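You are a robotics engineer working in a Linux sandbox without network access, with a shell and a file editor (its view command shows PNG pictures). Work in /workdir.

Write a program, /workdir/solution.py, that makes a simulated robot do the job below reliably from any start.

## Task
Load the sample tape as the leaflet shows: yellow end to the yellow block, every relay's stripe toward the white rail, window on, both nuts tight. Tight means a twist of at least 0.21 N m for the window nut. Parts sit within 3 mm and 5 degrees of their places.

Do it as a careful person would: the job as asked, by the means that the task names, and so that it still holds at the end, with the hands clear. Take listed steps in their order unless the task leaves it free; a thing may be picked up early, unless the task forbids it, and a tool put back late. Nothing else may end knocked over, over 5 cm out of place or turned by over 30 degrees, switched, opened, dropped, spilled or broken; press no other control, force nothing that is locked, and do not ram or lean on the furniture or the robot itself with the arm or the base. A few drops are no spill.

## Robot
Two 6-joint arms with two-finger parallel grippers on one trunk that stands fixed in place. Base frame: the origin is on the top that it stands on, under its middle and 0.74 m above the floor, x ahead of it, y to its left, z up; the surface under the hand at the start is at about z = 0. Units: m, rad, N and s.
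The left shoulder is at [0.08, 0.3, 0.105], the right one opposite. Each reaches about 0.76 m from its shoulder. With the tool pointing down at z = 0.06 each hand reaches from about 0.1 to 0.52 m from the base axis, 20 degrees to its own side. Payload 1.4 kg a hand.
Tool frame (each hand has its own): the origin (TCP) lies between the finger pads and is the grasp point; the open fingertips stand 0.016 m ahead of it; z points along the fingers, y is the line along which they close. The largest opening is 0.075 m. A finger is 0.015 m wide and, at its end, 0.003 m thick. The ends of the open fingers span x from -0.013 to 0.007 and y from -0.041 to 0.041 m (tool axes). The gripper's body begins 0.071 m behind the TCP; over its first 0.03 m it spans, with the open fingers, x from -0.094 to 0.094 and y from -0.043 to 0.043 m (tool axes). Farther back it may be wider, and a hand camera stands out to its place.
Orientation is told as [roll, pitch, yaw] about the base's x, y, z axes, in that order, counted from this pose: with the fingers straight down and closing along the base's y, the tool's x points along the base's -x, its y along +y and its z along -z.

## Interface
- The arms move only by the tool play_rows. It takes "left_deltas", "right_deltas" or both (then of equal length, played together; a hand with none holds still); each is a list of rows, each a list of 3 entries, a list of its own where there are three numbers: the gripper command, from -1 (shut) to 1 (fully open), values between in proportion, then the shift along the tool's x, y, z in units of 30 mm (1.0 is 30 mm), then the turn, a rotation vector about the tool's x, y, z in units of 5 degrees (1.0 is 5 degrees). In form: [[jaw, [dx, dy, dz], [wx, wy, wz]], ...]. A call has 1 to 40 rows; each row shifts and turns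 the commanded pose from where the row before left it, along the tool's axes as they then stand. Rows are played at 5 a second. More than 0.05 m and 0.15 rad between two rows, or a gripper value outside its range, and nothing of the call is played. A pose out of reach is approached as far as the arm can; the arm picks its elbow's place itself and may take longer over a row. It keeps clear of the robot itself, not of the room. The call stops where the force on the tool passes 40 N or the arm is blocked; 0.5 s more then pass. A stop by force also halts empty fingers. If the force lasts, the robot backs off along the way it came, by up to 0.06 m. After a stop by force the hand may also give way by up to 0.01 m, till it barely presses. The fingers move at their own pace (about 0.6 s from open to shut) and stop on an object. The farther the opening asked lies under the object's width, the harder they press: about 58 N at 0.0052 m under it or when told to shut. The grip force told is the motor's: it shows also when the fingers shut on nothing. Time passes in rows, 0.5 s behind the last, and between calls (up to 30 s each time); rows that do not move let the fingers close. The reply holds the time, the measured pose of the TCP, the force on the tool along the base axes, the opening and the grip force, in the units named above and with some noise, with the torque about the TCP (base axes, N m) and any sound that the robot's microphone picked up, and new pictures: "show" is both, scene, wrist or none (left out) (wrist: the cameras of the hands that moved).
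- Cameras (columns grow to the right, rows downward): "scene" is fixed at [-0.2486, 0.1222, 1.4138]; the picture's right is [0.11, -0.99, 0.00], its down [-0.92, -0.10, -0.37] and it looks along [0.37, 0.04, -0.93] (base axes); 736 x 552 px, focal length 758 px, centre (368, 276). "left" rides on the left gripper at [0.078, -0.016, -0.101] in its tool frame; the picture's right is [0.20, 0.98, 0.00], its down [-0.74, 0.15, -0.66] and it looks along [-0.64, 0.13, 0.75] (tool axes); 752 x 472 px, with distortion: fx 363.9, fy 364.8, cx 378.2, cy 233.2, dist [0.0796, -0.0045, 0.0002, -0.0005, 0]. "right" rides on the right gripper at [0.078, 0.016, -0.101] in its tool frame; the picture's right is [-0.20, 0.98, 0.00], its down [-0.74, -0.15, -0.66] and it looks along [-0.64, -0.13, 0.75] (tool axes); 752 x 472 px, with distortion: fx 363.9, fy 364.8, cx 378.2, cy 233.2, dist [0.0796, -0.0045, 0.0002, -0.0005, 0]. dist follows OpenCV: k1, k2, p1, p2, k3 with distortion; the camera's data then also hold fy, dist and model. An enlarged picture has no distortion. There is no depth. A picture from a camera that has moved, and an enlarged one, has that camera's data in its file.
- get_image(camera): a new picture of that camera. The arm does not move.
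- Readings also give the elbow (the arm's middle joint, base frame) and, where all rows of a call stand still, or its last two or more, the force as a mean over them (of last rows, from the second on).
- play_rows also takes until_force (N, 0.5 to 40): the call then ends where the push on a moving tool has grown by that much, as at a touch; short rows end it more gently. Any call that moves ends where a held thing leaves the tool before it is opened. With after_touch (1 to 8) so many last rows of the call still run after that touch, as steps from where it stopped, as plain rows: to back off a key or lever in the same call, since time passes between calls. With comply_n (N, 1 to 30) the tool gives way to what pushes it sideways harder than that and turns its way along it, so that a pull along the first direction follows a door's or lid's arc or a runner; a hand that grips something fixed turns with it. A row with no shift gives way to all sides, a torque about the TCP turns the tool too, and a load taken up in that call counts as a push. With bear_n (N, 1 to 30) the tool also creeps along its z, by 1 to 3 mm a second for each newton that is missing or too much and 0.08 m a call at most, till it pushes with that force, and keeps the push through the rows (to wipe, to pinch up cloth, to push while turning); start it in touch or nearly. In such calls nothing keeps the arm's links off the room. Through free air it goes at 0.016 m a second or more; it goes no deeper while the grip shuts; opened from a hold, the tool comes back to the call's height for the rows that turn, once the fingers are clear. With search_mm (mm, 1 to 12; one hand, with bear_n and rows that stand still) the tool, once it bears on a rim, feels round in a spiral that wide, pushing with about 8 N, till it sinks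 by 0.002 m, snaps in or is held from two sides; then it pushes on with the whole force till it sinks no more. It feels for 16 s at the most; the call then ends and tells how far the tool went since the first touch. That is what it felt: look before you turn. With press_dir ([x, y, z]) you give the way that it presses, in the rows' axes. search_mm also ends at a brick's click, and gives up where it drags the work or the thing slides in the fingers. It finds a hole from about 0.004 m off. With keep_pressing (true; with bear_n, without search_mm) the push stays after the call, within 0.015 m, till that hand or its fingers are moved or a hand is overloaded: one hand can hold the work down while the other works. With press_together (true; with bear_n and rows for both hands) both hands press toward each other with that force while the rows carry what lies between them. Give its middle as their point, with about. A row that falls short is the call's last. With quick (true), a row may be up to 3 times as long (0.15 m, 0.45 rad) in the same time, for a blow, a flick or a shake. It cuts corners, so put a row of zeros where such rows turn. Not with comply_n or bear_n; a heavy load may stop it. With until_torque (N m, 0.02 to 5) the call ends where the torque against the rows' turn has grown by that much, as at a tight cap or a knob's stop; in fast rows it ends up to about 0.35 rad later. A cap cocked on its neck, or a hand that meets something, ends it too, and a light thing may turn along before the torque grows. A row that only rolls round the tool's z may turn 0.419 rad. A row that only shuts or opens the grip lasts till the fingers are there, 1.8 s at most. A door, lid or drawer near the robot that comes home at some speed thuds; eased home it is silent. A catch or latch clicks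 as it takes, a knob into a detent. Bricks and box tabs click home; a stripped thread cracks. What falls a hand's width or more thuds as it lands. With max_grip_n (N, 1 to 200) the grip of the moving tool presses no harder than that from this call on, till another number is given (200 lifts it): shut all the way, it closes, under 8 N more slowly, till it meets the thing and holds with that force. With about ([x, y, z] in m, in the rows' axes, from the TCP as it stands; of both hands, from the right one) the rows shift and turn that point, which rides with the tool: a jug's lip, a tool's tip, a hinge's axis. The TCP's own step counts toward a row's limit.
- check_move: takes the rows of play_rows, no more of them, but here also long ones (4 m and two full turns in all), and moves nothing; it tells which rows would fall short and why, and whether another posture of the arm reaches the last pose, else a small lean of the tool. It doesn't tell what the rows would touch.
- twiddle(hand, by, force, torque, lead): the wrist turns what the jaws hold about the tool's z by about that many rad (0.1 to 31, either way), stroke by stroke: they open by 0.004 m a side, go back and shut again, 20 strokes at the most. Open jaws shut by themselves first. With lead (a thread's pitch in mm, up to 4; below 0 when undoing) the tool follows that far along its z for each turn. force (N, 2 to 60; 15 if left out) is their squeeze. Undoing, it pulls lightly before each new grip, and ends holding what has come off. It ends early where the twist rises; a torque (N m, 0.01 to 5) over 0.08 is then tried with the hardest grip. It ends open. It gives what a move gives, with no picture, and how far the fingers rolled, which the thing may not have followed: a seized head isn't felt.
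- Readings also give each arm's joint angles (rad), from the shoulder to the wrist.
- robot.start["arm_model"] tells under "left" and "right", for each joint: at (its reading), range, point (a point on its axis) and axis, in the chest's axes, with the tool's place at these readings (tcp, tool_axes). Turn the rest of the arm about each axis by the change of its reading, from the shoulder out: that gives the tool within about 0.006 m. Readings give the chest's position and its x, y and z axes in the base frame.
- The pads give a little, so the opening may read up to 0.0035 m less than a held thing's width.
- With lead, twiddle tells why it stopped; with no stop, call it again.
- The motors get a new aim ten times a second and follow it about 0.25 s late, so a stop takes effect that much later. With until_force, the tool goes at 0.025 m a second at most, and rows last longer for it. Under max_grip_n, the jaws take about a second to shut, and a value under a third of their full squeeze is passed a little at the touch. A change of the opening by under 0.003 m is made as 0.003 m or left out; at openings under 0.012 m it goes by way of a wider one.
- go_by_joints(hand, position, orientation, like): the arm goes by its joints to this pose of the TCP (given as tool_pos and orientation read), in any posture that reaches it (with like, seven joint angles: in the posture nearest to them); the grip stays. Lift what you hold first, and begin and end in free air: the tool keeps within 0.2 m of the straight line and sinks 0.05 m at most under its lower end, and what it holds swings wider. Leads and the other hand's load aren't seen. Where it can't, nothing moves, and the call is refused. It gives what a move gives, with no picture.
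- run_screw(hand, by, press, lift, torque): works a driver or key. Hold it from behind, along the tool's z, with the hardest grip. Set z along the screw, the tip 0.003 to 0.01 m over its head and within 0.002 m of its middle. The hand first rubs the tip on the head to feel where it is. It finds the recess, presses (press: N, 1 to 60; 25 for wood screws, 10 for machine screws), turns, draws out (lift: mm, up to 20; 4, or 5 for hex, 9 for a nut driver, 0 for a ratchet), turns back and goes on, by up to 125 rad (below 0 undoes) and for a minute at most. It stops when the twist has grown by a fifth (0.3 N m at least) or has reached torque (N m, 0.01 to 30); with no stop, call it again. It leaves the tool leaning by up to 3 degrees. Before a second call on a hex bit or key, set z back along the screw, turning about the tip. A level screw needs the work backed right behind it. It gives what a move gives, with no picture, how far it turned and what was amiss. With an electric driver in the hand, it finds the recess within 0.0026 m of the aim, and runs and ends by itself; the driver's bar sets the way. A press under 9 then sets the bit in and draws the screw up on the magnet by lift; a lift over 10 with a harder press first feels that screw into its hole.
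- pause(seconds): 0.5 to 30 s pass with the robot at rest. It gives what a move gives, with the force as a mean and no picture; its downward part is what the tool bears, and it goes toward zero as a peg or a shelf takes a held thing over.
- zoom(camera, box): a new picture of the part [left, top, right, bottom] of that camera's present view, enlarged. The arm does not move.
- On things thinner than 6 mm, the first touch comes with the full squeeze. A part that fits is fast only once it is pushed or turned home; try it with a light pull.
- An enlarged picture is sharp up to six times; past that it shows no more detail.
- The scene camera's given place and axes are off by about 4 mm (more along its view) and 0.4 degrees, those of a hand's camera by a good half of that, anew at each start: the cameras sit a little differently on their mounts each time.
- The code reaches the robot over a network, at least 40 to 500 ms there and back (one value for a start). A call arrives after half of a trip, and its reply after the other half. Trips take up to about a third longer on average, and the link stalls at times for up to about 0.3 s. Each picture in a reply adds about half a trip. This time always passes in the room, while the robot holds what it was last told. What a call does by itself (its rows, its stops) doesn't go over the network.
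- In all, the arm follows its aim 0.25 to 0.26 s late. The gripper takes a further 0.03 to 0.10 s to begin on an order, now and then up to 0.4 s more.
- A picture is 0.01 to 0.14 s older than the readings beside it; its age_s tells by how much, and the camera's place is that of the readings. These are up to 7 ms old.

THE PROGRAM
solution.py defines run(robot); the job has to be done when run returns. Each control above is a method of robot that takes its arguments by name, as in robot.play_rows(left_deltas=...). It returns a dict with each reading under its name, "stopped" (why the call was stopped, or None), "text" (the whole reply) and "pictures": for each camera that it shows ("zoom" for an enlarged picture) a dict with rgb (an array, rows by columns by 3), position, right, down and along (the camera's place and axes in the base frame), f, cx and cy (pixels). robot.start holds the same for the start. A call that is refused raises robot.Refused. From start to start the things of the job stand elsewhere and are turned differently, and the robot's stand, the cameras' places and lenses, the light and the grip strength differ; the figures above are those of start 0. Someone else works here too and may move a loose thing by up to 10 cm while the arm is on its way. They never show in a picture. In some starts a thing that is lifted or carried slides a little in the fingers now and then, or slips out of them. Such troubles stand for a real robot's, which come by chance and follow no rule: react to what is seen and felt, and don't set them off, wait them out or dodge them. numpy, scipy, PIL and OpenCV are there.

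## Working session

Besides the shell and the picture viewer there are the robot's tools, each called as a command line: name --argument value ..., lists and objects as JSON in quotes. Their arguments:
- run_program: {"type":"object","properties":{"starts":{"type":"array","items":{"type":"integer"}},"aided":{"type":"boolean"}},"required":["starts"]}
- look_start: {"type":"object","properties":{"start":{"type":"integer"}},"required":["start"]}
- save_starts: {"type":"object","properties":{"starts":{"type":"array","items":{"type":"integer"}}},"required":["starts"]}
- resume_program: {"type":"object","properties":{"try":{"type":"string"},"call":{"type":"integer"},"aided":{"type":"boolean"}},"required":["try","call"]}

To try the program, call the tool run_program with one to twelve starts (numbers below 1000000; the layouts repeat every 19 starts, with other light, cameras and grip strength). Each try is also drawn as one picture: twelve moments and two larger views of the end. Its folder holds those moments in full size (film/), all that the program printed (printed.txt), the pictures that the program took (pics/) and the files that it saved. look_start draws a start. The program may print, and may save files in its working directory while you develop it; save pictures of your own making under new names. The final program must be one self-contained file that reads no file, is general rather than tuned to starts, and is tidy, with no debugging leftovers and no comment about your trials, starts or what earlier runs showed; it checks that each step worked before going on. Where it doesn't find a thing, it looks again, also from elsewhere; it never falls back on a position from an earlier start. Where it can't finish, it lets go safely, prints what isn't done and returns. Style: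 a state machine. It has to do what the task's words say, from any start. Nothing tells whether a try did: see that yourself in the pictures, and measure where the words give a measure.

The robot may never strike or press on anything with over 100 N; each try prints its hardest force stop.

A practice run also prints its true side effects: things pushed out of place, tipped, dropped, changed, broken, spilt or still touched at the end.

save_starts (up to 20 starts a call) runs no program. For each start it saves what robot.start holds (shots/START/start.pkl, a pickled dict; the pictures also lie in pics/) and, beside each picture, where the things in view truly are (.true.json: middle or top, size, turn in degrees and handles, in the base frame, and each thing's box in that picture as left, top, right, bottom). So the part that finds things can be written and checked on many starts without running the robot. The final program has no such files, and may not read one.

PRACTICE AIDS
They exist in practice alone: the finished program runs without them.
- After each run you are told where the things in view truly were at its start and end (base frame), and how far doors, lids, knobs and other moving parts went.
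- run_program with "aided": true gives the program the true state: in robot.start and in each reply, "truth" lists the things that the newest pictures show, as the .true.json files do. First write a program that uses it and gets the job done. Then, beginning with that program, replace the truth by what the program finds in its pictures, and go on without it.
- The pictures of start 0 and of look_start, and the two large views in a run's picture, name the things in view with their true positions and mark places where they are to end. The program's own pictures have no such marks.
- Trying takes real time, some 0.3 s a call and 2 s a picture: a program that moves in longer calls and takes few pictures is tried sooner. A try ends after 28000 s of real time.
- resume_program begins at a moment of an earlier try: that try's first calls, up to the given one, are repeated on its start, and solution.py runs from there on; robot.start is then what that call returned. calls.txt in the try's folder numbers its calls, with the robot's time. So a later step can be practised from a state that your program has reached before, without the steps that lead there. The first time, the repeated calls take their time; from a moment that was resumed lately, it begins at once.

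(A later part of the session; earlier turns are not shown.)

```bash
cd /workdir; ls; wc -l src/*.py; cat build.sh
```

```text
build.sh
old
pics
runs
shots
solution.py
src
start0
tmp
   299 src/arm.py
    45 src/dev.py
    29 src/devlog.py
    31 src/exp1.py
    35 src/exp2.py
    29 src/exp3.py
    40 src/exp4.py
    36 src/exp5.py
    72 src/exp6.py
    42 src/exp_arm.py
    52 src/hand.py
   111 src/hunt.py
   476 src/job.py
   152 src/kin.py
   163 src/parts.py
   108 src/plan.py
   125 src/rec.py
   289 src/vis.py
     6 src/x1.py
     0 src/x2.py
    46 src/x3.py
    16 src/x4.py
    21 src/x5.py
  2223 total
#!/bin/bash
cd /workdir/src; cat kin.py vis.py parts.py hand.py rec.py arm.py plan.py $(ls hunt.py 2>/dev/null) job.py devlog.py dev.py "$@" > ../solution.py; python -m pyflakes ../solution.py 2>/dev/null; python -c "import ast;ast.parse(open('../solution.py').read())"
```

```bash
cd /workdir; cat src/arm.py
```

```text
# ---------------------------------------------------------------- the arms

class Trouble(Exception):
    """A step did not go as it should."""


class Thing:
    def __init__(self, kind, pose):
        self.kind, self.pose, self.score = kind, pose, 0.0
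        self.spoiled = []        # the grips that failed on it
        self.distance = None     # from the camera of the hand that holds it, once a touch has told that

    @property
    def shape(self):
        return self.kind.shape

    @property
    def place(self):
        return self.pose[:3, 3]

    def hides(self, points, eye):
        back = inverse(self.pose)
        return self.shape.covers(carry(back, points), carry(back, eye))


class Room:
    """What is known to stand on the table, and the places where a close look found nothing."""

    def __init__(self):
        self.things, self.blanks = [Thing(BODY, np.eye(4))], []

    def gap(self, points, without=(), floor=True):
        """How far each point is from the table and the things on it, up to 5 cm."""
        gap = np.minimum(points[..., 2] + (0 if floor else 1), 0.05)
        for thing in self.things:
            if thing not in without:
                local = carry(inverse(thing.pose), points)
                near = ((local > thing.shape.low - 0.05) & (local < thing.shape.high + 0.05)).all(-1)
                gap[near] = np.minimum(gap[near], thing.shape.gap(local[near]))
        return gap


# An arm's errors: offsets of its six joints, their give under load, the shift of its foot, and a twist of its tool.
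GIVE = DEG * np.array([0, 0.1, 0.08, 0.33, 0.2, 0.2])
ERROR_SPREAD = np.r_[DEG * np.array([1, 1.2, 1.2, 2, 2, 3, 0.001, 0.1, 0.1, 0.3, 0.5, 0.5]), [2 * MM] * 3, [MM] * 3, [0.2 * DEG] * 3]
LINK_MASS = (0, 1.0, 0.9, 0.4, 0.35, 0.7)
MOST_LEAD = np.array([9 * MM, 9 * MM, 9 * MM, 1.5 * DEG])
BACK_OFF, LIFT = shift(-0.035 * EZ), shift(0.035 * EZ)
PARKED = DEG * np.array([-45, -16, 91, 80, 60, 60])
SWEEPS = DEG * np.array([[(swing, -16, 91, 80, 60, 109) for swing in np.linspace(-81, 48, 6)],
                         [(swing, -3, 83, 82, 108, -102) for swing in np.linspace(62, -60, 6)]])


class Arm:
    """One arm. `read` is the tool's pose as the motors tell it, `pose` where the tool is reckoned to be in truth."""

    def __init__(self, robot, side, room):
        self.robot, self.side, self.room = robot, side, room
        self.kin = Kinematics(robot.start["arm_model"][side], np.array(robot.start["chest position"]))
        self.errors = np.zeros(len(ERROR_SPREAD))
        self.take(robot.start)
        lens = robot.start["pictures"][side]
        self.view, self.centre, self.f = np.array(lens["rgb"].shape[1::-1], float), np.array([lens["cx"], lens["cy"]]), lens["f"]
        self.mount = inverse(self.read) @ camera_pose(lens)
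        self.aim, self.adrift, self.jaw = self.read, True, FULL_OPENING
        self.held, self.in_hand = None, None

    def take(self, reply):
        side = self.side
        self.read = frame(Rotation.from_euler("xyz", reply[side + "_orientation"]).as_matrix() @ TOOL_DOWN, reply[side + "_tool_pos"])
        self.q, self.opening = self.kin.joints(self.read), reply[side + "_opening"]
        self.push, self.twist = reply[side + "_contact_force"][2], reply[side + "_wrist_torque"][2]

    def bend(self, q, errors):
        """By how much the joints truly stand off their readings."""
        kin = self.kin
        links = kin.links(q)
        centres = [*((kin.points[k] + kin.points[k + 1]) / 2 for k in range(3)), (kin.points[3] + kin.wrist0) / 2,
                   kin.wrist0, kin.wrist0 + 0.07 * kin.tool0[:3, 2]]
        mass, moment, load = 0, 0, np.zeros(q.shape)
        for k in range(5, 0, -1):
            mass, moment = mass + LINK_MASS[k], moment + LINK_MASS[k] * carry(links[k], centres[k])
            load[..., k] = dot(rotate(links[k], kin.axes[k]), np.cross(moment - mass * carry(links[k], kin.points[k]), -9.81 * EZ))
        return errors[:6] + (GIVE + errors[6:12]) * load

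    def true_pose(self, q, errors=None):
        errors = self.errors if errors is None else errors
        return shift(errors[12:15]) @ self.kin.tool(q + self.bend(q, errors)) @ untwist(errors[15:])

    def joints(self, pose):
        """The readings at which the tool truly has this pose."""
        q = self.kin.joints(shift(-self.errors[12:15]) @ pose @ inverse(untwist(self.errors[15:])))
        return q - self.bend(q - self.errors[:6], self.errors)

    @property
    def pose(self):
        return self.true_pose(self.q)

    def strain(self, pose):
        """0 for a pose in easy reach, growing toward the ends of the joints' ranges, and infinite beyond."""
        q = self.joints(pose)
        margin = np.minimum(self.kin.margin(q), (q[..., 2] - 12 * DEG) / 2)
        wrist = carry(pose, carry(inverse(self.kin.tool0), self.kin.wrist0))
        aloof = length((wrist - self.kin.base * [1, -1, 0])[..., :2]) > 0.22
        return np.where((margin > 4 * DEG) & (np.abs(q[..., 0]) < 125 * DEG) & aloof, np.exp(-margin / (7 * DEG)), np.inf)

    def play(self, aims, **options):
        """Commands the tool through these poses, in the motors' terms, one row each. False if a rise of torque ends that."""
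        for first in range(0, len(aims), 40):
            rows = []
            for aim in aims[first:first + 40]:
                step, self.aim = twist(inverse(self.aim) @ aim), aim
                rows.append([float(np.clip(2 * self.jaw / FULL_OPENING - 1, -1, 1)), (step[:3] / 0.03).tolist(), (step[3:] / (5 * DEG)).tolist()])
            try:
                reply = self.robot.play_rows(**{self.side + "_deltas": rows}, **options)
            except self.robot.Refused as refusal:
                reply = {"stopped": str(refusal)}
            else:
                self.take(reply)
            if reply["stopped"] or "short by" in reply["text"]:
                self.aim, self.adrift = self.read, True
                if "until_torque" in options and "torque" in str(reply["stopped"]):
                    return False
                raise Trouble("%s arm: %s" % (self.side, reply["stopped"] or "out of reach"))
        return True

    def steps(self, q0, q1, stride=0.04, angle=0.13):
        """Joint angles from q0 to q1, near enough to each other for rows."""
        T = self.kin.tool(np.linspace(q0, q1, 9))
        moves = inverse(T[:-1]) @ T[1:]
        count = 8 * max(length(moves[:, :3, 3]).max() / stride, Rotation.from_matrix(moves[:, :3, :3]).magnitude().max() / angle)
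        return np.linspace(q0, q1, int(count) + 2)[1:]

    def outline(self):
        """Points of the hand and of what it holds, in the tool's axes, and the room that each should keep."""
        points, room = hand_points(max(self.jaw, self.opening))
        if self.held:
            extra = carry(self.in_hand, self.held.kind.hull)
            points, room = np.vstack([points, extra]), np.r_[room, np.zeros(len(extra))]
        return points, room

    def spare(self, poses, *without):
        """How much room the hand and what it holds have to spare in each of these poses."""
        points, keep = self.outline()
        return (self.room.gap(carry(poses[:, None], points), [self.held, *without]) - keep).min(1)

    def travel(self, goal):
        """Goes to a pose, or to joint angles, by the shortest of several routes that keeps clear of things."""
        if self.adrift:
            with suppress(self.robot.Refused):
                angles = Rotation.from_matrix(self.aim[:3, :3] @ TOOL_DOWN).as_euler("xyz")
                self.take(self.robot.go_by_joints(hand=self.side, position=self.aim[:3, 3].tolist(), orientation=angles.tolist()))
                self.adrift = False
        start, end = self.kin.joints(self.aim), goal if goal.ndim == 1 else self.joints(goal)
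        points, _ = self.outline()

        def raised(q, height):
            T = self.true_pose(q)
            return np.clip(self.joints(shift(max(height - T[2, 3], 0) * EZ) @ T), self.kin.low + 5 * DEG, self.kin.high - 5 * DEG)

        def tucked(q):
            return np.r_[np.clip(q[0], -90 * DEG, 50 * DEG), DEG * np.array([-5, 95, 80, 90]), q[5]]

        def cost(path):
            T = self.true_pose(path)
            where = carry(T[:, None], points)
            gap = np.minimum(self.room.gap(where, [self.held]), where[..., 2] - 0.03)
            wanted = np.minimum(0.03, np.minimum(*(gap[k].min() + 0.3 * length(where - where[k]).max(1) for k in (0, -1))))
            return len(path) + 4000 * np.maximum(wanted - gap.min(1), 0).max()

        routes = [[]] + [[raised(start, h), raised(end, h)] for h in (0.11, 0.15)]
        routes.append([raised(start, 0.13), tucked(start), tucked(end), raised(end, 0.13)])
        routes = [list(zip([start] + via, via + [end])) for via in routes]
        route = min(routes, key=lambda legs: cost(np.vstack([start] + [self.steps(a, b, 0.02, 0.1) for a, b in legs])))
        self.play(self.kin.tool(np.vstack([self.steps(a, b) for a, b in route] + [end])))

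    def glide(self, goal, stride=0.012, lead=np.zeros(4), **options):
        """Goes straight to a pose nearby. The command may lead it by a shift and a yaw."""
        start, end = self.aim, self.kin.tool(self.joints(goal))
        end = shift(lead[:3]) @ spin(EZ, lead[3], end[:3, 3]) @ end
        distance, angle = apart(start, end)
        count = int(max(distance / stride, angle / 0.08)) + 1
        self.play([between(start, end, (k + 1) / count) for k in range(count)], **options)

    def follow(self, goal):
        """Goes to a pose nearby, on the assumption that the soft joints will trail their command as they do now."""
        self.glide(goal, 0.005, np.clip(offset(self.read, self.aim), -MOST_LEAD, MOST_LEAD))

    def miss(self, goal):
        return offset(self.pose, goal)

    def sink(self, goal, most, size=None):
        """Lowers the tool to a pose in short steps that also mend its place; False if it bears on something with the most
        force allowed. Joints that keep their direction keep their lag, so it never goes up. Given the size of what it holds,
        it takes its time to have the ends of that within a millimetre."""
        for _ in range(10):
            miss = self.miss(goal)
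            height, aside = -miss[2], size and length(miss[:2]) + abs(miss[3]) * size / 2 > MM
            LOG("step", off=np.r_[miss[:3], 0, 0, miss[3]], push=self.push)
            if self.push > most or height < (-MM if aside else MM):
                break
            stride = 0.5 * MM if aside and height < 2 * MM else min(max(2 * MM, height / 2), height)
            self.follow(shift((height - stride) * EZ) @ goal)
        return self.push <= most

    def work_in(self, goal, most):
        """Lowers the tool to a pose, and rubs in circles if what it holds catches on a rim; False if that stays caught."""
        for radius in (4 * MM, 6 * MM, 8 * MM):
            if self.sink(goal, most):
                return True
            LOG("rub", radius=radius)
            self.play([*(shift(radius * around(np.arange(13) * np.pi / 6)) @ self.aim), self.aim])
        return self.sink(goal, most)

    def rise(self):
        """Lifts the tool, or draws it back where it cannot go straight up."""
        ways = np.array([LIFT @ self.pose, self.pose @ BACK_OFF])
        self.glide(ways[np.argmax(np.isfinite(self.strain(ways)))])

    def fingers(self, opening, **options):
        self.jaw = opening
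        self.play([self.aim], **options)

    def look(self, point=None, span=None):
        """A picture from the hand's camera: its whole view, or a span of so many metres about a point."""
        corner, size = np.zeros(2), self.view
        if point is not None:
            local = carry(inverse(self.pose @ self.mount), point)
            scale = self.f / max(local[2], 0.05)
            size = self.view * np.clip(span * scale / self.view[1], 1 / 6, 1)
            corner = np.clip(self.centre + scale * local[:2] - size / 2, 0, self.view - size)
        reply = self.robot.zoom(camera=self.side, box=[int(v) for v in (*corner, *(corner + size))])
        picture = Picture(reply["pictures"]["zoom"])
        picture.arm, picture.q, picture.opening = self, self.q, self.opening
        self.register(picture)
        return picture

    def register(self, picture):
        """Gives a picture of this arm its camera's true place and marks what the hand hides in it."""
        picture.tool = self.true_pose(picture.q)
        picture.pose = picture.tool @ self.mount
        picture.hidden[:] = 0
        hide_fingers(picture, picture.opening)

    def find_mount(self, pictures):
        """Finds how the camera sits on the hand from the fingers in its pictures."""
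        for picture in pictures:
            picture.pose = self.mount
            picture.hidden[:] = 0
        shape, guesses = finger_shape(pictures[0].opening), shift(4 * MM * np.mgrid[-1:2, -1:2, -1:2].reshape(3, -1).T)
        fit = best_of(Fit(pictures, shape, guess, (16, 12, 8, 6, 4, 3, 2), [4 * MM] * 3 + [0.25 * DEG] * 3) for guess in guesses)
        if fit.score > 0.4:
            self.mount = inverse(fit.pose) @ self.mount
        LOG("mount", score=fit.score, off=twist(fit.pose))
        for picture in pictures:
            self.register(picture)

    def viewpoints(self, point, distances):
        """Joint angles at which the camera has a point in clear view, the camera's places, and how cramped each view is."""
        yaw, way, tilt, distance, aside = (a.ravel() for a in np.meshgrid(
            np.arange(0, 360, 20) * DEG, np.arange(0, 360, 45) * DEG, np.array([0, 14, 28, 42]) * DEG, distances, (0, -0.45, 0.45)))
        R = (spin(around(way), tilt) @ spin(EZ, yaw))[:, :3, :3] @ TOOL_DOWN
        T = frame(R, point - rotate(R, carry(self.mount, distance[:, None] * unit(np.outer(aside, EX) + [0, -0.3, 1]))))
        fine = ((tilt > 0) | (way == 0)) & (self.strain(T) < 0.5)
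        T, aside = T[fine], aside[fine]
        eyes, spare, lowest = carry(T, self.mount[:3, 3]), self.spare(T), carry(T[:, None], self.outline()[0])[..., 2].min(1)
        sight = point + np.linspace(0.4, 1, 7)[:, None] * (eyes - point)[:, None]
        clear = (spare > 0.008) & (lowest > 0.045) & (self.room.gap(sight, [self.held]).min(1) > 0.01)
        cramped = 2 * np.abs(aside) + 3 * ramp(spare, 0.018, 0.008) + 3 * ramp(lowest, 0.07, 0.045)
        return self.joints(T[clear]), eyes[clear], cramped[clear]


def calibrate(arms, sightings, jig):
    """Finds the arms' errors and the jig's pose from sightings of it."""
    count = len(ERROR_SPREAD)
    play = np.diag(np.square([MM] * 3 + [0.2 * DEG] * 3))
    whiten = np.array([np.linalg.inv(np.linalg.cholesky(np.linalg.inv(fit.information) + play)) for fit in sightings])
    owner = np.array([arms.index(fit.picture.arm) for fit in sightings])
    q, seen = np.array([fit.picture.q for fit in sightings]), np.array([fit.seen for fit in sightings])

    def jig_pose(x):
        return shift([x[-3], x[-2], 0]) @ spin(EZ, x[-1])

    def misfit(x):
        off = np.zeros((len(q), 4, 4))
        for k, arm in enumerate(arms):
            mine = owner == k
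            if mine.any():
                off[mine] = inverse(jig_pose(x)) @ arm.true_pose(q[mine], ERROR_SPREAD * x[k * count:(k + 1) * count]) @ arm.mount @ seen[mine]
        off = np.einsum("nij,nj->ni", whiten, np.hstack([off[:, :3, 3], Rotation.from_matrix(off[:, :3, :3]).as_rotvec()]))
        return np.r_[(off / (1 + dot(off, off)[:, None] / 40) ** 0.25).ravel(), x[:-3]]

    x = least_squares(misfit, np.r_[np.concatenate([arm.errors / ERROR_SPREAD for arm in arms]), jig.place[:2], heading(jig.pose)], x_scale="jac").x
    for k, arm in enumerate(arms):
        arm.errors = ERROR_SPREAD * x[k * count:(k + 1) * count]
    jig.pose = jig_pose(x)
    LOG("calibrate", n=len(q), rms=np.sqrt((misfit(x)[:6 * len(q)] ** 2).mean()), worst=np.abs(misfit(x)[:6 * len(q)]).max(), pose=jig.pose)
```

```bash
cd /workdir; cat src/job.py
```

```text
# ---------------------------------------------------------------- the job

WORK_RADIUS = 0.68                 # about the jig, where parts are looked for
TOUCH = 3.0                        # N
SNUG, TIGHT, ENOUGH = 0.2, 0.45, 0.3   # N m as read at the wrist, whose friction adds up to 0.09 to the nut's twist


class Job:
    """The state machine: each state is a method that returns the next one."""

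    def __init__(self, robot):
        self.robot, self.room = robot, Room()
        self.arms = [Arm(robot, side, self.room) for side in ("left", "right")]
        self.jig = Thing(JIG, np.eye(4))
        self.seats = leaflet_steps(self.jig)
        self.seat, self.arm, self.thing, self.plan = self.seats[0], None, None, None
        self.surveys, self.pictures, self.sightings, self.eyes = 0, [], [], []
        self.missed, self.leads = [], []   # where the thing in hand was searched for, and the poses that are still to be inspected

    def run(self, state):
        while state and self.seat.patience:
            self.seat.patience -= 1
            LOG("state", name=state.__name__)
            try:
                state = state()
            except Trouble as trouble:
                LOG("trouble", text=str(trouble))
                print("Trying again after this:", trouble)
                state = self.recover
        self.retire()

    # ---- helpers

    def use(self, arm):
        """One arm works at a time while the other is parked."""
        for other in self.arms:
            if other is not arm and self.arm in (None, other):
                other.travel(PARKED)
        self.arm = arm

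    def loose(self, kind):
        seated = [seat.thing for seat in self.seats]
        return [thing for thing in self.room.things if thing.kind is kind and thing not in seated]

    def beside(self, thing):
        """The things near a thing that may hide parts of it."""
        return [other for other in self.room.things[1:] if other is not thing
                and length(other.place - thing.place) < (other.kind.size + thing.kind.size) / 2 + 0.04]

    def view(self, place, distances):
        """Brings a hand's camera to a clear view of a place, from another side than lately."""
        arms = sorted(self.arms, key=lambda arm: length(place - arm.kin.base) - 0.1 * (arm is self.arm))
        for arm in [self.arm] if self.arm.held else arms:
            arm.jaw = 0.0 if arm.held else FULL_OPENING
            q, eyes, cramped = arm.viewpoints(place, distances)
            if len(q):
                slant = np.arccos(unit(eyes - place)[:, 2])
                cost = cramped + 2 * np.abs(slant - 27 * DEG) + 0.4 * np.abs(q - arm.q).max(1) + 4 * length(eyes - place)
                best = np.argmin(cost + sum(np.exp(-length(eyes - eye) / 0.06) for eye in self.eyes[-4:]))
                self.eyes.append(eyes[best])
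                self.use(arm)
                return arm.travel(q[best])
        raise Trouble("there is no clear view of %s" % place.round(2))

    def view_thing(self):
        """Brings a camera to the thing in hand; of the strip, the yellow end has to be in view."""
        thing = self.thing
        self.view(carry(thing.pose, -0.05 * EX * (thing.kind is STRIP)), (0.19, 0.23, 0.28) if thing.kind.small else (0.26, 0.33))

    def close_up(self):
        if self.arm.held:
            self.thing.pose = self.arm.pose @ self.arm.in_hand
        return self.arm.look(self.thing.place, 0.09 if self.thing.kind.small else 0.3)

    def feel(self, picture):
        """Finds how the held thing sits in the fingers, where it may have slid or swung."""
        arm, thing = self.arm, self.thing
        options = dict(others=self.beside(thing), lit=False, slack=(3 * MM, MM, 3 * MM, DEG, 3 * DEG, DEG), axes=arm.in_hand[:3, :3])
        guesses = picture.tool @ spin(EY, DEG * np.array([0, -5, 5, -11, 11, -18, 18]), PAD) @ arm.in_hand
        fit = refine(picture, thing.kind, guesses[0], 1.5, **options)
        if fit.score < 0.88 * thing.score:
            fit = best_fit(picture, thing.kind, [fit.pose] + [slid(picture, thing.kind, guess, 8) for guess in guesses], 3, **options)
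        LOG("fit", kind=thing.kind.tag, pose=fit.pose, score=fit.score, step="held", off=twist(inverse(picture.tool) @ fit.pose @ self.plan.grip), others=[(o.kind.tag, o.pose) for o in self.beside(thing)])
        if fit.score < thing.kind.belief - 0.1:
            raise Trouble("the %s is not seen in the fingers" % thing.kind.name)
        if thing.distance:
            fit.pose[:3, 3] = picture.eye + thing.distance * unit(fit.pose[:3, 3] - picture.eye)
        thing.pose, thing.score, arm.in_hand = fit.pose, fit.score, inverse(picture.tool) @ fit.pose

    def let_go(self):
        arm = self.arm
        self.thing.pose = arm.pose @ arm.in_hand
        arm.fingers(arm.opening + 0.009)
        arm.held = None
        arm.rise()

    def place_jig(self, pose):
        """Moves the jig, and what is seated in it, to where it was seen."""
        for seat in self.seats:
            if seat.thing:
                seat.thing.pose = pose @ inverse(self.jig.pose) @ seat.thing.pose
        self.jig.pose = pose

    def find_jig(self):
        """Finds the jig, and the strip if a relay is to go into it, in the camera's whole view. False if it is not there."""
        picture, jig, others = self.arm.look(), self.jig, self.beside(self.jig)
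        flat = shift(jig.place * [1, 1, 0]) @ spin(EZ, heading(jig.pose))
        guesses = [flat] + [slid(picture, jig.kind, flat @ spin(EZ, a * DEG), 11, others) for a in (0, -2, 2)]
        fit = best_fit(picture, jig.kind, guesses, 4, others, slack=(5 * MM, 5 * MM, 1.5 * MM, 0.3 * DEG, 0.3 * DEG, 2 * DEG))
        LOG("fit", kind=jig.kind.tag, pose=fit.pose, score=fit.score, step="wide", others=[(o.kind.tag, o.pose) for o in others])
        if fit.score > jig.kind.belief:
            self.place_jig(fit.pose)
            self.find_pockets(picture, MM)
        return fit.score > jig.kind.belief

    def find_pockets(self, picture, play):
        """Finds where the strip lies within the play that the jig gives it."""
        if self.thing.kind is RELAY:
            strip = self.seat.base
            slack = (play, play, 0.1 * MM, 0.05 * DEG, 0.05 * DEG, play / 0.15)
            fit = refine(picture, STRIP, strip.pose, 2 * play / MM, [self.thing], slack=slack)
            LOG("fit", kind="STRIP", pose=fit.pose, score=fit.score, step="pockets", off=twist(inverse(self.jig.pose) @ fit.pose), others=[("RELAY", self.thing.pose)])
            if fit.score > 0.3:
                strip.thing.pose = fit.pose

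    def over(self, height):
        """The tool's pose that has the held thing so high over its seat."""
        return self.seat.poses(height)[self.plan.twin] @ inverse(self.arm.in_hand)

    def deepest(self):
        """The height over its seat down to which the fingers can take the held thing."""
        heights = self.seat.release + np.arange(0, 0.008, 0.0005)
        tips = carry(np.array([self.over(height) for height in heights])[:, None], hand_points(self.arm.opening)[0])
        return heights[np.argmax(self.room.gap(tips, [self.thing]).min(1) > 2 * MM)]

    def sight(self, anchor):
        """Finds the held thing and its seat in one picture; returns how high over its place the thing's foot is at most."""
        picture = self.close_up()
        self.feel(picture)
        kind, others, slack = self.jig.kind, self.beside(self.jig), np.array([0.7 * MM, 0.7 * MM, 0.2 * MM, 0.06 * DEG, 0.06 * DEG, 0.2 * DEG])
        near = refine(picture, kind, anchor, 2, others, slack=slack)
        far = refine(picture, kind, slid(picture, kind, anchor, 9, others), 2, others, slack=3 * slack)
        fit = far if far.score > near.score + 0.05 else near
        LOG("fit", kind=kind.tag, pose=fit.pose, score=fit.score, step="site", off=twist(inverse(anchor) @ fit.pose), others=[(o.kind.tag, o.pose) for o in others])
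        self.place_jig(fit.pose)
        self.find_pockets(picture, 0.5 * MM)
        LOG("miss", off=twist(inverse(self.seat.poses()[self.plan.twin]) @ self.thing.pose))
        return self.seat.misfit(self.thing.pose)[1]

    # ---- states: looking over the table

    def survey(self):
        """Sweeps each hand's camera over the table and finds the jig in the pictures."""
        jig, body, calibrated = self.jig, self.room.things[:1], self.jig in self.room.things
        self.surveys, self.pictures, self.sightings, self.thing, self.plan = self.surveys + 1, [], [], None, None
        for arm in self.arms:
            self.use(arm)
            arm.jaw = FULL_OPENING
            for sweep in SWEEPS - DEG * np.array([(self.surveys - 1) % 3 * 8, 0, 0, 0, 0, 0]):
                pictures = [arm.travel(q) or arm.look() for q in sweep]
                if not calibrated and len(self.pictures) % SWEEPS[..., 0].size == 0:
                    arm.find_mount(pictures)
                for _, guess in hunt(pictures, jig.kind, 0, body, 1, within(AHEAD, 0.45)):
                    self.sightings += filter(None, (sighting(picture, jig.kind, guess, body) for picture in pictures))
                self.pictures += pictures
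        if len(self.sightings) < 2:
            raise Trouble("the jig is not in sight")
        best = max(self.sightings, key=lambda fit: fit.score * fit.count).pose
        self.place_jig(shift(best[:3, 3] * [1, 1, 0]) @ spin(EZ, heading(best)))
        return self.take_stock if calibrated else self.gauge

    def gauge(self):
        """Finds how far each arm's readings are off, by looking at the jig from postures that differ as much as possible."""
        jig, room = self.jig, self.room
        self.recalibrate()
        room.things[1:] = [jig] + find_leaflet(self.pictures, room.things[:1])
        for arm in self.arms[::-1]:
            self.use(arm)
            q, eyes, cramped = arm.viewpoints(jig.place + 0.03 * EZ, (0.22, 0.3, 0.4))
            q, used = q[(cramped == 0) & (unit(eyes - jig.place)[:, 2] > 0.6)], [SWEEPS[0, 0]]
            for _ in range(min(len(q), 6)):
                novelty = np.min([length((q - other) * [1, 1, 1, 1.5, 1.5, 0.6]) for other in used], 0)
                used.append(q[np.argmax(novelty)])
                arm.travel(used[-1])
                self.sightings += filter(None, [sighting(arm.look(), jig.kind, jig.pose, room.things[:1])])
                calibrate(self.arms, self.sightings, jig)
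        self.recalibrate()
        return self.take_stock

    def recalibrate(self):
        calibrate(self.arms, self.sightings, self.jig)
        for picture in self.pictures:
            picture.arm.register(picture)

    def take_stock(self):
        """Finds the leaflet, and as many parts of each kind as are still needed, in the pictures of the survey."""
        room, seated = self.room, [seat.thing for seat in self.seats]
        room.things[2:] = [thing for thing in room.things if thing in seated] + find_leaflet(self.pictures, room.things[:2])
        for kind in (STRIP, WINDOW, RELAY, NUT):
            needed = sum(seat.kind is kind and not seat.thing for seat in self.seats)
            if needed:
                room.things += find_parts(self.pictures, kind, room, self.jig.place, WORK_RADIUS, self.surveys > 1)[:needed]
        self.pictures, self.sightings = [], []
        return self.choose

    def search(self):
        """Looks round the place where a thing is missed, twice at most, and has the likeliest places inspected in turn."""
        thing, room, pictures = self.thing, self.room, []
        room.things.remove(thing)
        if not self.leads and len(self.missed) < 2:
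            self.missed.append(thing.place)
            for _ in range(3):
                self.view(self.missed[0], (0.3, 0.36))
                pictures.append(self.arm.look())
            self.leads = [found.pose for found in find_parts(pictures, thing.kind, room, self.missed[0], 0.2, True)[:3]]
        if not self.leads:
            return self.choose
        thing.pose = self.leads.pop(0)
        room.things.append(thing)
        return self.inspect

    def seek_jig(self):
        """Looks round the place where the jig is missed."""
        jig, others = self.jig, [thing for thing in self.room.things if thing.kind in (BODY, LEAFLET)]
        for _ in range(4):
            self.view(jig.place + 0.03 * EZ, (0.3, 0.36))
            picture = self.arm.look()
            for fit in filter(None, (sighting(picture, jig.kind, guess, others) for _, guess in hunt([picture], jig.kind, 0, others, 2, within(jig.place, 0.2)))):
                LOG("fit", kind=jig.kind.tag, pose=fit.pose, score=fit.score, step="seek", others=[])
                self.place_jig(fit.pose)
                return self.bring if self.arm.held else self.choose
        raise Trouble("the jig is not where it was")

    # ---- states: fetching a part

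    def choose(self):
        """Takes up the leaflet's next step, with a part that is near the jig and has given the least trouble."""
        if all(seat.done for seat in self.seats):
            return None
        self.seat = seat = next(seat for seat in self.seats if not seat.done)
        parts = sorted(self.loose(seat.kind), key=lambda thing: length(thing.place - self.jig.place) + len(thing.spoiled) // 2)
        self.thing, self.plan, self.missed, self.leads = seat.thing or next(iter(parts), None), None, [], []
        return self.check if seat.thing else self.inspect if self.thing else self.survey

    def inspect(self):
        thing = self.thing
        self.view_thing()
        fit = recognise(self.close_up(), thing, self.beside(thing))
        LOG("fit", kind=thing.kind.tag, pose=fit.pose, score=fit.score, step="inspect", others=[(o.kind.tag, o.pose) for o in self.beside(thing)])
        if fit.score < thing.kind.belief:
            self.room.blanks.append(thing.place)
            return self.search
        thing.pose, self.missed, self.leads = fit.pose, [], []
        if self.seat.holds(fit.pose) and any(apart(fit.pose, twin)[1] < 20 * DEG for twin in self.seat.poses()):
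            self.seat.thing = thing
            return self.check
        return self.approach

    def approach(self):
        """Plans a grip, brings the hand before the thing and makes sure that it is still there."""
        thing = self.thing
        self.plan = plan = Plan(self.arms, thing, self.seat)
        LOG("plan", side=plan.arm.side, choice=plan.choice, cost=plan.cost, rest=plan.rest)
        if np.isinf(plan.cost):
            raise Trouble("no hand can take the %s" % thing.kind.name)
        self.use(plan.arm)
        plan.arm.jaw = plan.width + FINGER_ROOM
        plan.arm.travel(thing.pose @ plan.grip @ BACK_OFF)
        fit = recognise(self.close_up(), thing, self.beside(thing), anew=False)
        LOG("fit", kind=thing.kind.tag, pose=fit.pose, score=fit.score, step="approach", others=[(o.kind.tag, o.pose) for o in self.beside(thing)])
        if fit.score < thing.kind.belief:
            thing.spoiled.append(plan.choice)
            return self.inspect if len(thing.spoiled) % 2 else self.search
        pose = min(fit.pose @ thing.kind.twins, key=lambda twin: apart(twin, thing.pose)[1])
        distance, angle = apart(pose, thing.pose)
        thing.pose = pose
        return self.grasp if distance < 0.012 and angle < 17 * DEG else self.approach

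    def grasp(self):
        arm, thing, kind = self.arm, self.thing, self.thing.kind
        goal = thing.pose @ self.plan.grip
        arm.glide(goal @ shift(-0.018 * EZ))
        most = arm.push + 3 * TOUCH
        for back in (0.009, 0.003, 0, 0, 0):
            arm.follow(goal @ shift(-back * EZ))
            miss = arm.miss(goal)
            LOG("step", off=np.r_[miss[:3], 0, 0, miss[3]], push=arm.push)
            if arm.push > most:
                raise Trouble("the fingers meet something at the %s" % kind.name)
            if not back and length(miss[:2]) < 1.5 * MM and miss[2] > -MM:
                break
        arm.fingers(0.0, max_grip_n=200)
        arm.in_hand = inverse(arm.pose) @ thing.pose
        LOG("closed", opening=arm.opening, width=self.plan.width, off=twist(arm.in_hand @ self.plan.grip))
        if not -0.005 < arm.opening - self.plan.width < 0.003:
            raise Trouble("the %s is not between the fingers" % kind.name)
        arm.held, arm.in_hand[1, 3], thing.score, thing.distance = thing, 0, np.inf, None
        arm.rise()
        self.feel(self.close_up())
        return self.bring if self.plan.rest is None else self.set_down

    def set_down(self):
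        """Puts the thing down on the table, to take it anew."""
        arm = self.arm
        goal = self.plan.rest @ self.plan.grip
        goal[2, 3] -= self.thing.kind.foot(goal @ arm.in_hand)
        arm.travel(LIFT @ goal)
        arm.glide(shift(0.016 * EZ) @ goal)
        arm.sink(shift(-0.005 * EZ) @ goal, arm.push + TOUCH)
        self.let_go()
        self.thing.pose, self.plan, self.thing.spoiled = levelled(self.thing.pose), None, []
        return self.inspect

    # ---- states: seating a part

    def bring(self):
        """Carries the thing to the jig, and looks at that from beside the seat, where the thing does not hide it."""
        arm, across = self.arm, self.jig.pose[:3, 1]
        above = self.over(max(self.seat.entry + 0.015, 0.07 - self.thing.kind.foot(self.seat.poses()[0])))
        across = across * np.sign(across @ rotate(above, arm.mount[:3, 3]))
        views = shift(np.outer((-0.05, 0.07, -0.03, 0), across)) @ above
        views = views[np.isfinite(arm.strain(views)) & (arm.spare(views) > 0.005)]
        if not len(views):
            raise Trouble("this grip does not reach the place of %s" % self.seat.name)
        arm.travel(views[0])
        self.feel(self.close_up())
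        return self.insert if self.find_jig() else self.seek_jig

    def insert(self):
        """Lowers the thing through the rim of its seat, rubbing it in if it catches there, and on as far as the fingers go."""
        arm, seat, thing, anchor = self.arm, self.seat, self.thing, self.jig.pose
        for _ in range(4):
            if np.isinf(arm.strain(self.over(seat.entry))):
                break
            arm.glide(self.over(seat.entry + 0.022))
            arm.glide(self.over(seat.entry + 0.012))
            most = arm.push + TOUCH
            arm.sink(self.over(seat.entry + 0.005), most + TOUCH)
            most = (most + arm.push + TOUCH) / 2
            self.sight(anchor)
            arm.sink(self.over(seat.entry + 0.0015), most, thing.kind.size)
            through = arm.work_in(self.over(max(seat.entry - 0.0065, self.deepest() + 0.0015)), most)
            above = self.sight(anchor) - seat.entry
            if through and above < -0.002:
                arm.sink(self.over(self.deepest()), most)
                LOG("miss", off=twist(inverse(self.seat.poses()[self.plan.twin]) @ arm.pose @ arm.in_hand))
                self.let_go()
                seat.thing, thing.pose = thing, seat.poses()[self.plan.twin]
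                return self.check
            if thing.kind.small and not through:
                # It stands on the rim, and that tells its distance from the camera better than its size in a picture does.
                sight = carry(arm.pose, arm.mount[:3, 3]) - thing.place
                thing.distance = length(sight) * (1 + (above - MM) / sight[2])
                LOG("range", above=above, distance=thing.distance, was=length(sight))
        raise Trouble("%s does not go into its place" % seat.name)

    def check(self):
        """Looks whether the thing sits as it should; if not, it counts as loose again."""
        seat, thing = self.seat, self.seat.thing
        self.thing, kind = thing, thing.kind
        for _ in range(3):
            self.view_thing()
            if not self.find_jig():
                return self.seek_jig
            picture, others = self.close_up(), self.beside(thing)
            guesses = seat.poses()[0] @ shift(np.outer((0, 4, 8, -4, -8), MM * (EZ if kind is NUT else EX)))
            fit = best_fit(picture, kind, guesses, 2.5, others, slack=[3 * MM] * 3 + [DEG, DEG, 3 * DEG])
            right_way = kind is not STRIP or yellow_ends(picture, fit.pose, others)[0] > 0.3
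            LOG("fit", kind=kind.tag, pose=fit.pose, score=fit.score, step="check", off=twist(inverse(seat.poses()[0]) @ fit.pose), right_way=right_way, others=[(o.kind.tag, o.pose) for o in others])
            if fit.score > kind.belief and seat.holds(fit.pose) and right_way:
                if kind is NUT and not (seat.tight and seat.misfit(fit.pose)[1] < 0.005):
                    return self.tighten
                if seat.whole:
                    self.jig.kind = seat.whole
                    self.room.things.remove(thing)
                seat.done = True
                if kind is RELAY and all(other.done for other in self.seats if other.kind is RELAY):
                    # Fingers that work in the strip can drag it, so it is checked once more before the window covers it.
                    seat.base.done, self.jig.kind = False, JIG
                    self.room.things.append(seat.base.thing)
                return self.choose
        seat.thing, seat.tight = None, False
        for other in self.seats:
            other.done &= other.base is not seat
        raise Trouble("%s does not sit in its place" % seat.name)

    def stroke(self, arm):
        """The tool's poses for the longest clockwise turn that an arm can give the nut."""
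        arm.jaw = NUT.widths[0] + FINGER_ROOM
        poses = self.seat.poses(-0.002)[0] @ spin(EZ, np.arange(90) * -8 * DEG) @ frame(TOOL_DOWN) @ shift(-TIP[2] * EZ)
        fine = (arm.strain(poses) < 0.5) & (arm.strain(LIFT @ poses) < 0.55) & (arm.spare(poses, self.thing) > 0.003)
        return poses[max(np.split(np.arange(len(poses)), np.flatnonzero(~fine)), key=len)[1:]]

    def pull(self):
        """Turns the gripped nut on in small steps till it is tight or the fingers slide round it; returns the twist reached."""
        arm, twists = self.arm, [0, 0]
        while len(twists) < 16 and np.mean(twists[-2:]) <= TIGHT:
            arm.play([arm.aim @ spin(EZ, 2 * DEG)])
            twists.append(arm.twist)
        LOG("pull", twists=np.round(twists[2:], 2).tolist())
        return np.convolve(twists, [0.5, 0.5]).max()

    def tighten(self):
        """Turns the nut down in strokes until the twist rises, then on in small steps to its full twist."""
        arm, stroke = max(((arm, self.stroke(arm)) for arm in self.arms), key=lambda pair: len(pair[1]) + 8 * (pair[0] is self.arm))
        if len(stroke) < 6:
            raise Trouble("no hand can turn %s" % self.seat.name)
        self.use(arm)
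        self.plan, aims, wide = None, arm.kin.tool(arm.joints(stroke)), arm.jaw
        arm.travel(LIFT @ stroke[0])
        snug, pulls = False, []
        for left in range(500 // len(stroke), -1, -1):
            arm.glide(stroke[0])
            arm.follow(stroke[0])
            arm.fingers(0.0, max_grip_n=200)
            LOG("stroke", left=left, opening=arm.opening, off=np.r_[arm.miss(stroke[0])[:3], 0, 0, 0], n=len(stroke))
            if abs(arm.opening - NUT.widths[0]) > 0.005:
                raise Trouble("the nut is not between the fingers")
            if snug or not left:
                pulls.append(self.pull())
                snug = pulls[-1] > ENOUGH
            else:
                snug = not arm.play(aims, until_torque=SNUG)
            arm.fingers(wide)
            self.seat.tight = max(pulls, default=0) > ENOUGH
            if self.seat.tight and (max(pulls) > TIGHT or len(pulls) > 2):
                break
            here = np.argmin(length(arm.joints(stroke) - arm.q))
            arm.play(aims[here::-1][::2], quick=True)
        arm.rise()
        return self.check

    # ---- states: when something is amiss

    def recover(self):
        """Takes the hand out of the way, puts down what it still holds, and has the step taken up again."""
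        arm = self.arm
        self.seat.mishaps += 1
        if arm.held and arm.opening > self.plan.width / 2:
            return self.put_aside
        arm.fingers(min(max(arm.jaw, arm.opening + 0.012), FULL_OPENING))
        if arm.held:
            self.thing.pose = levelled(arm.pose @ arm.in_hand)
            self.thing.pose[2, 3] -= self.thing.kind.foot(self.thing.pose)
        lost, arm.held = arm.held, None
        if arm.pose[2, 3] < 0.11:
            arm.rise()
        if self.plan:
            self.thing.spoiled.append(self.plan.choice)
        if lost:
            return self.search
        return self.choose if self.thing and self.seat.mishaps % 4 else self.survey

    def put_aside(self):
        arm, (_, yaw, pitch) = self.arm, self.plan.choice
        if arm.pose[2, 3] < 0.11:
            arm.rise()
        rests = resting_poses(self.arms, self.thing)
        costs = efforts(arm, self.thing, rests)[:, yaw, pitch] + lean(rests)
        if not np.isfinite(costs).any():
            raise Trouble("there is no room to put the %s down" % self.thing.kind.name)
        self.plan.rest = rests[np.argmin(costs)]
        return self.set_down

    def retire(self):
        """Puts down what is still held, takes the hands clear and tells what is not done."""
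        with suppress(Trouble):
            if self.arm.held:
                self.put_aside()()
        with suppress(Trouble):
            self.arm.fingers(FULL_OPENING)
            self.arm.travel(PARKED)
        undone = [seat.name for seat in self.seats if not seat.done]
        print("Not done: " + ", ".join(undone) + "." if undone else "The tape is loaded, the window is on and both nuts are tight.")
```

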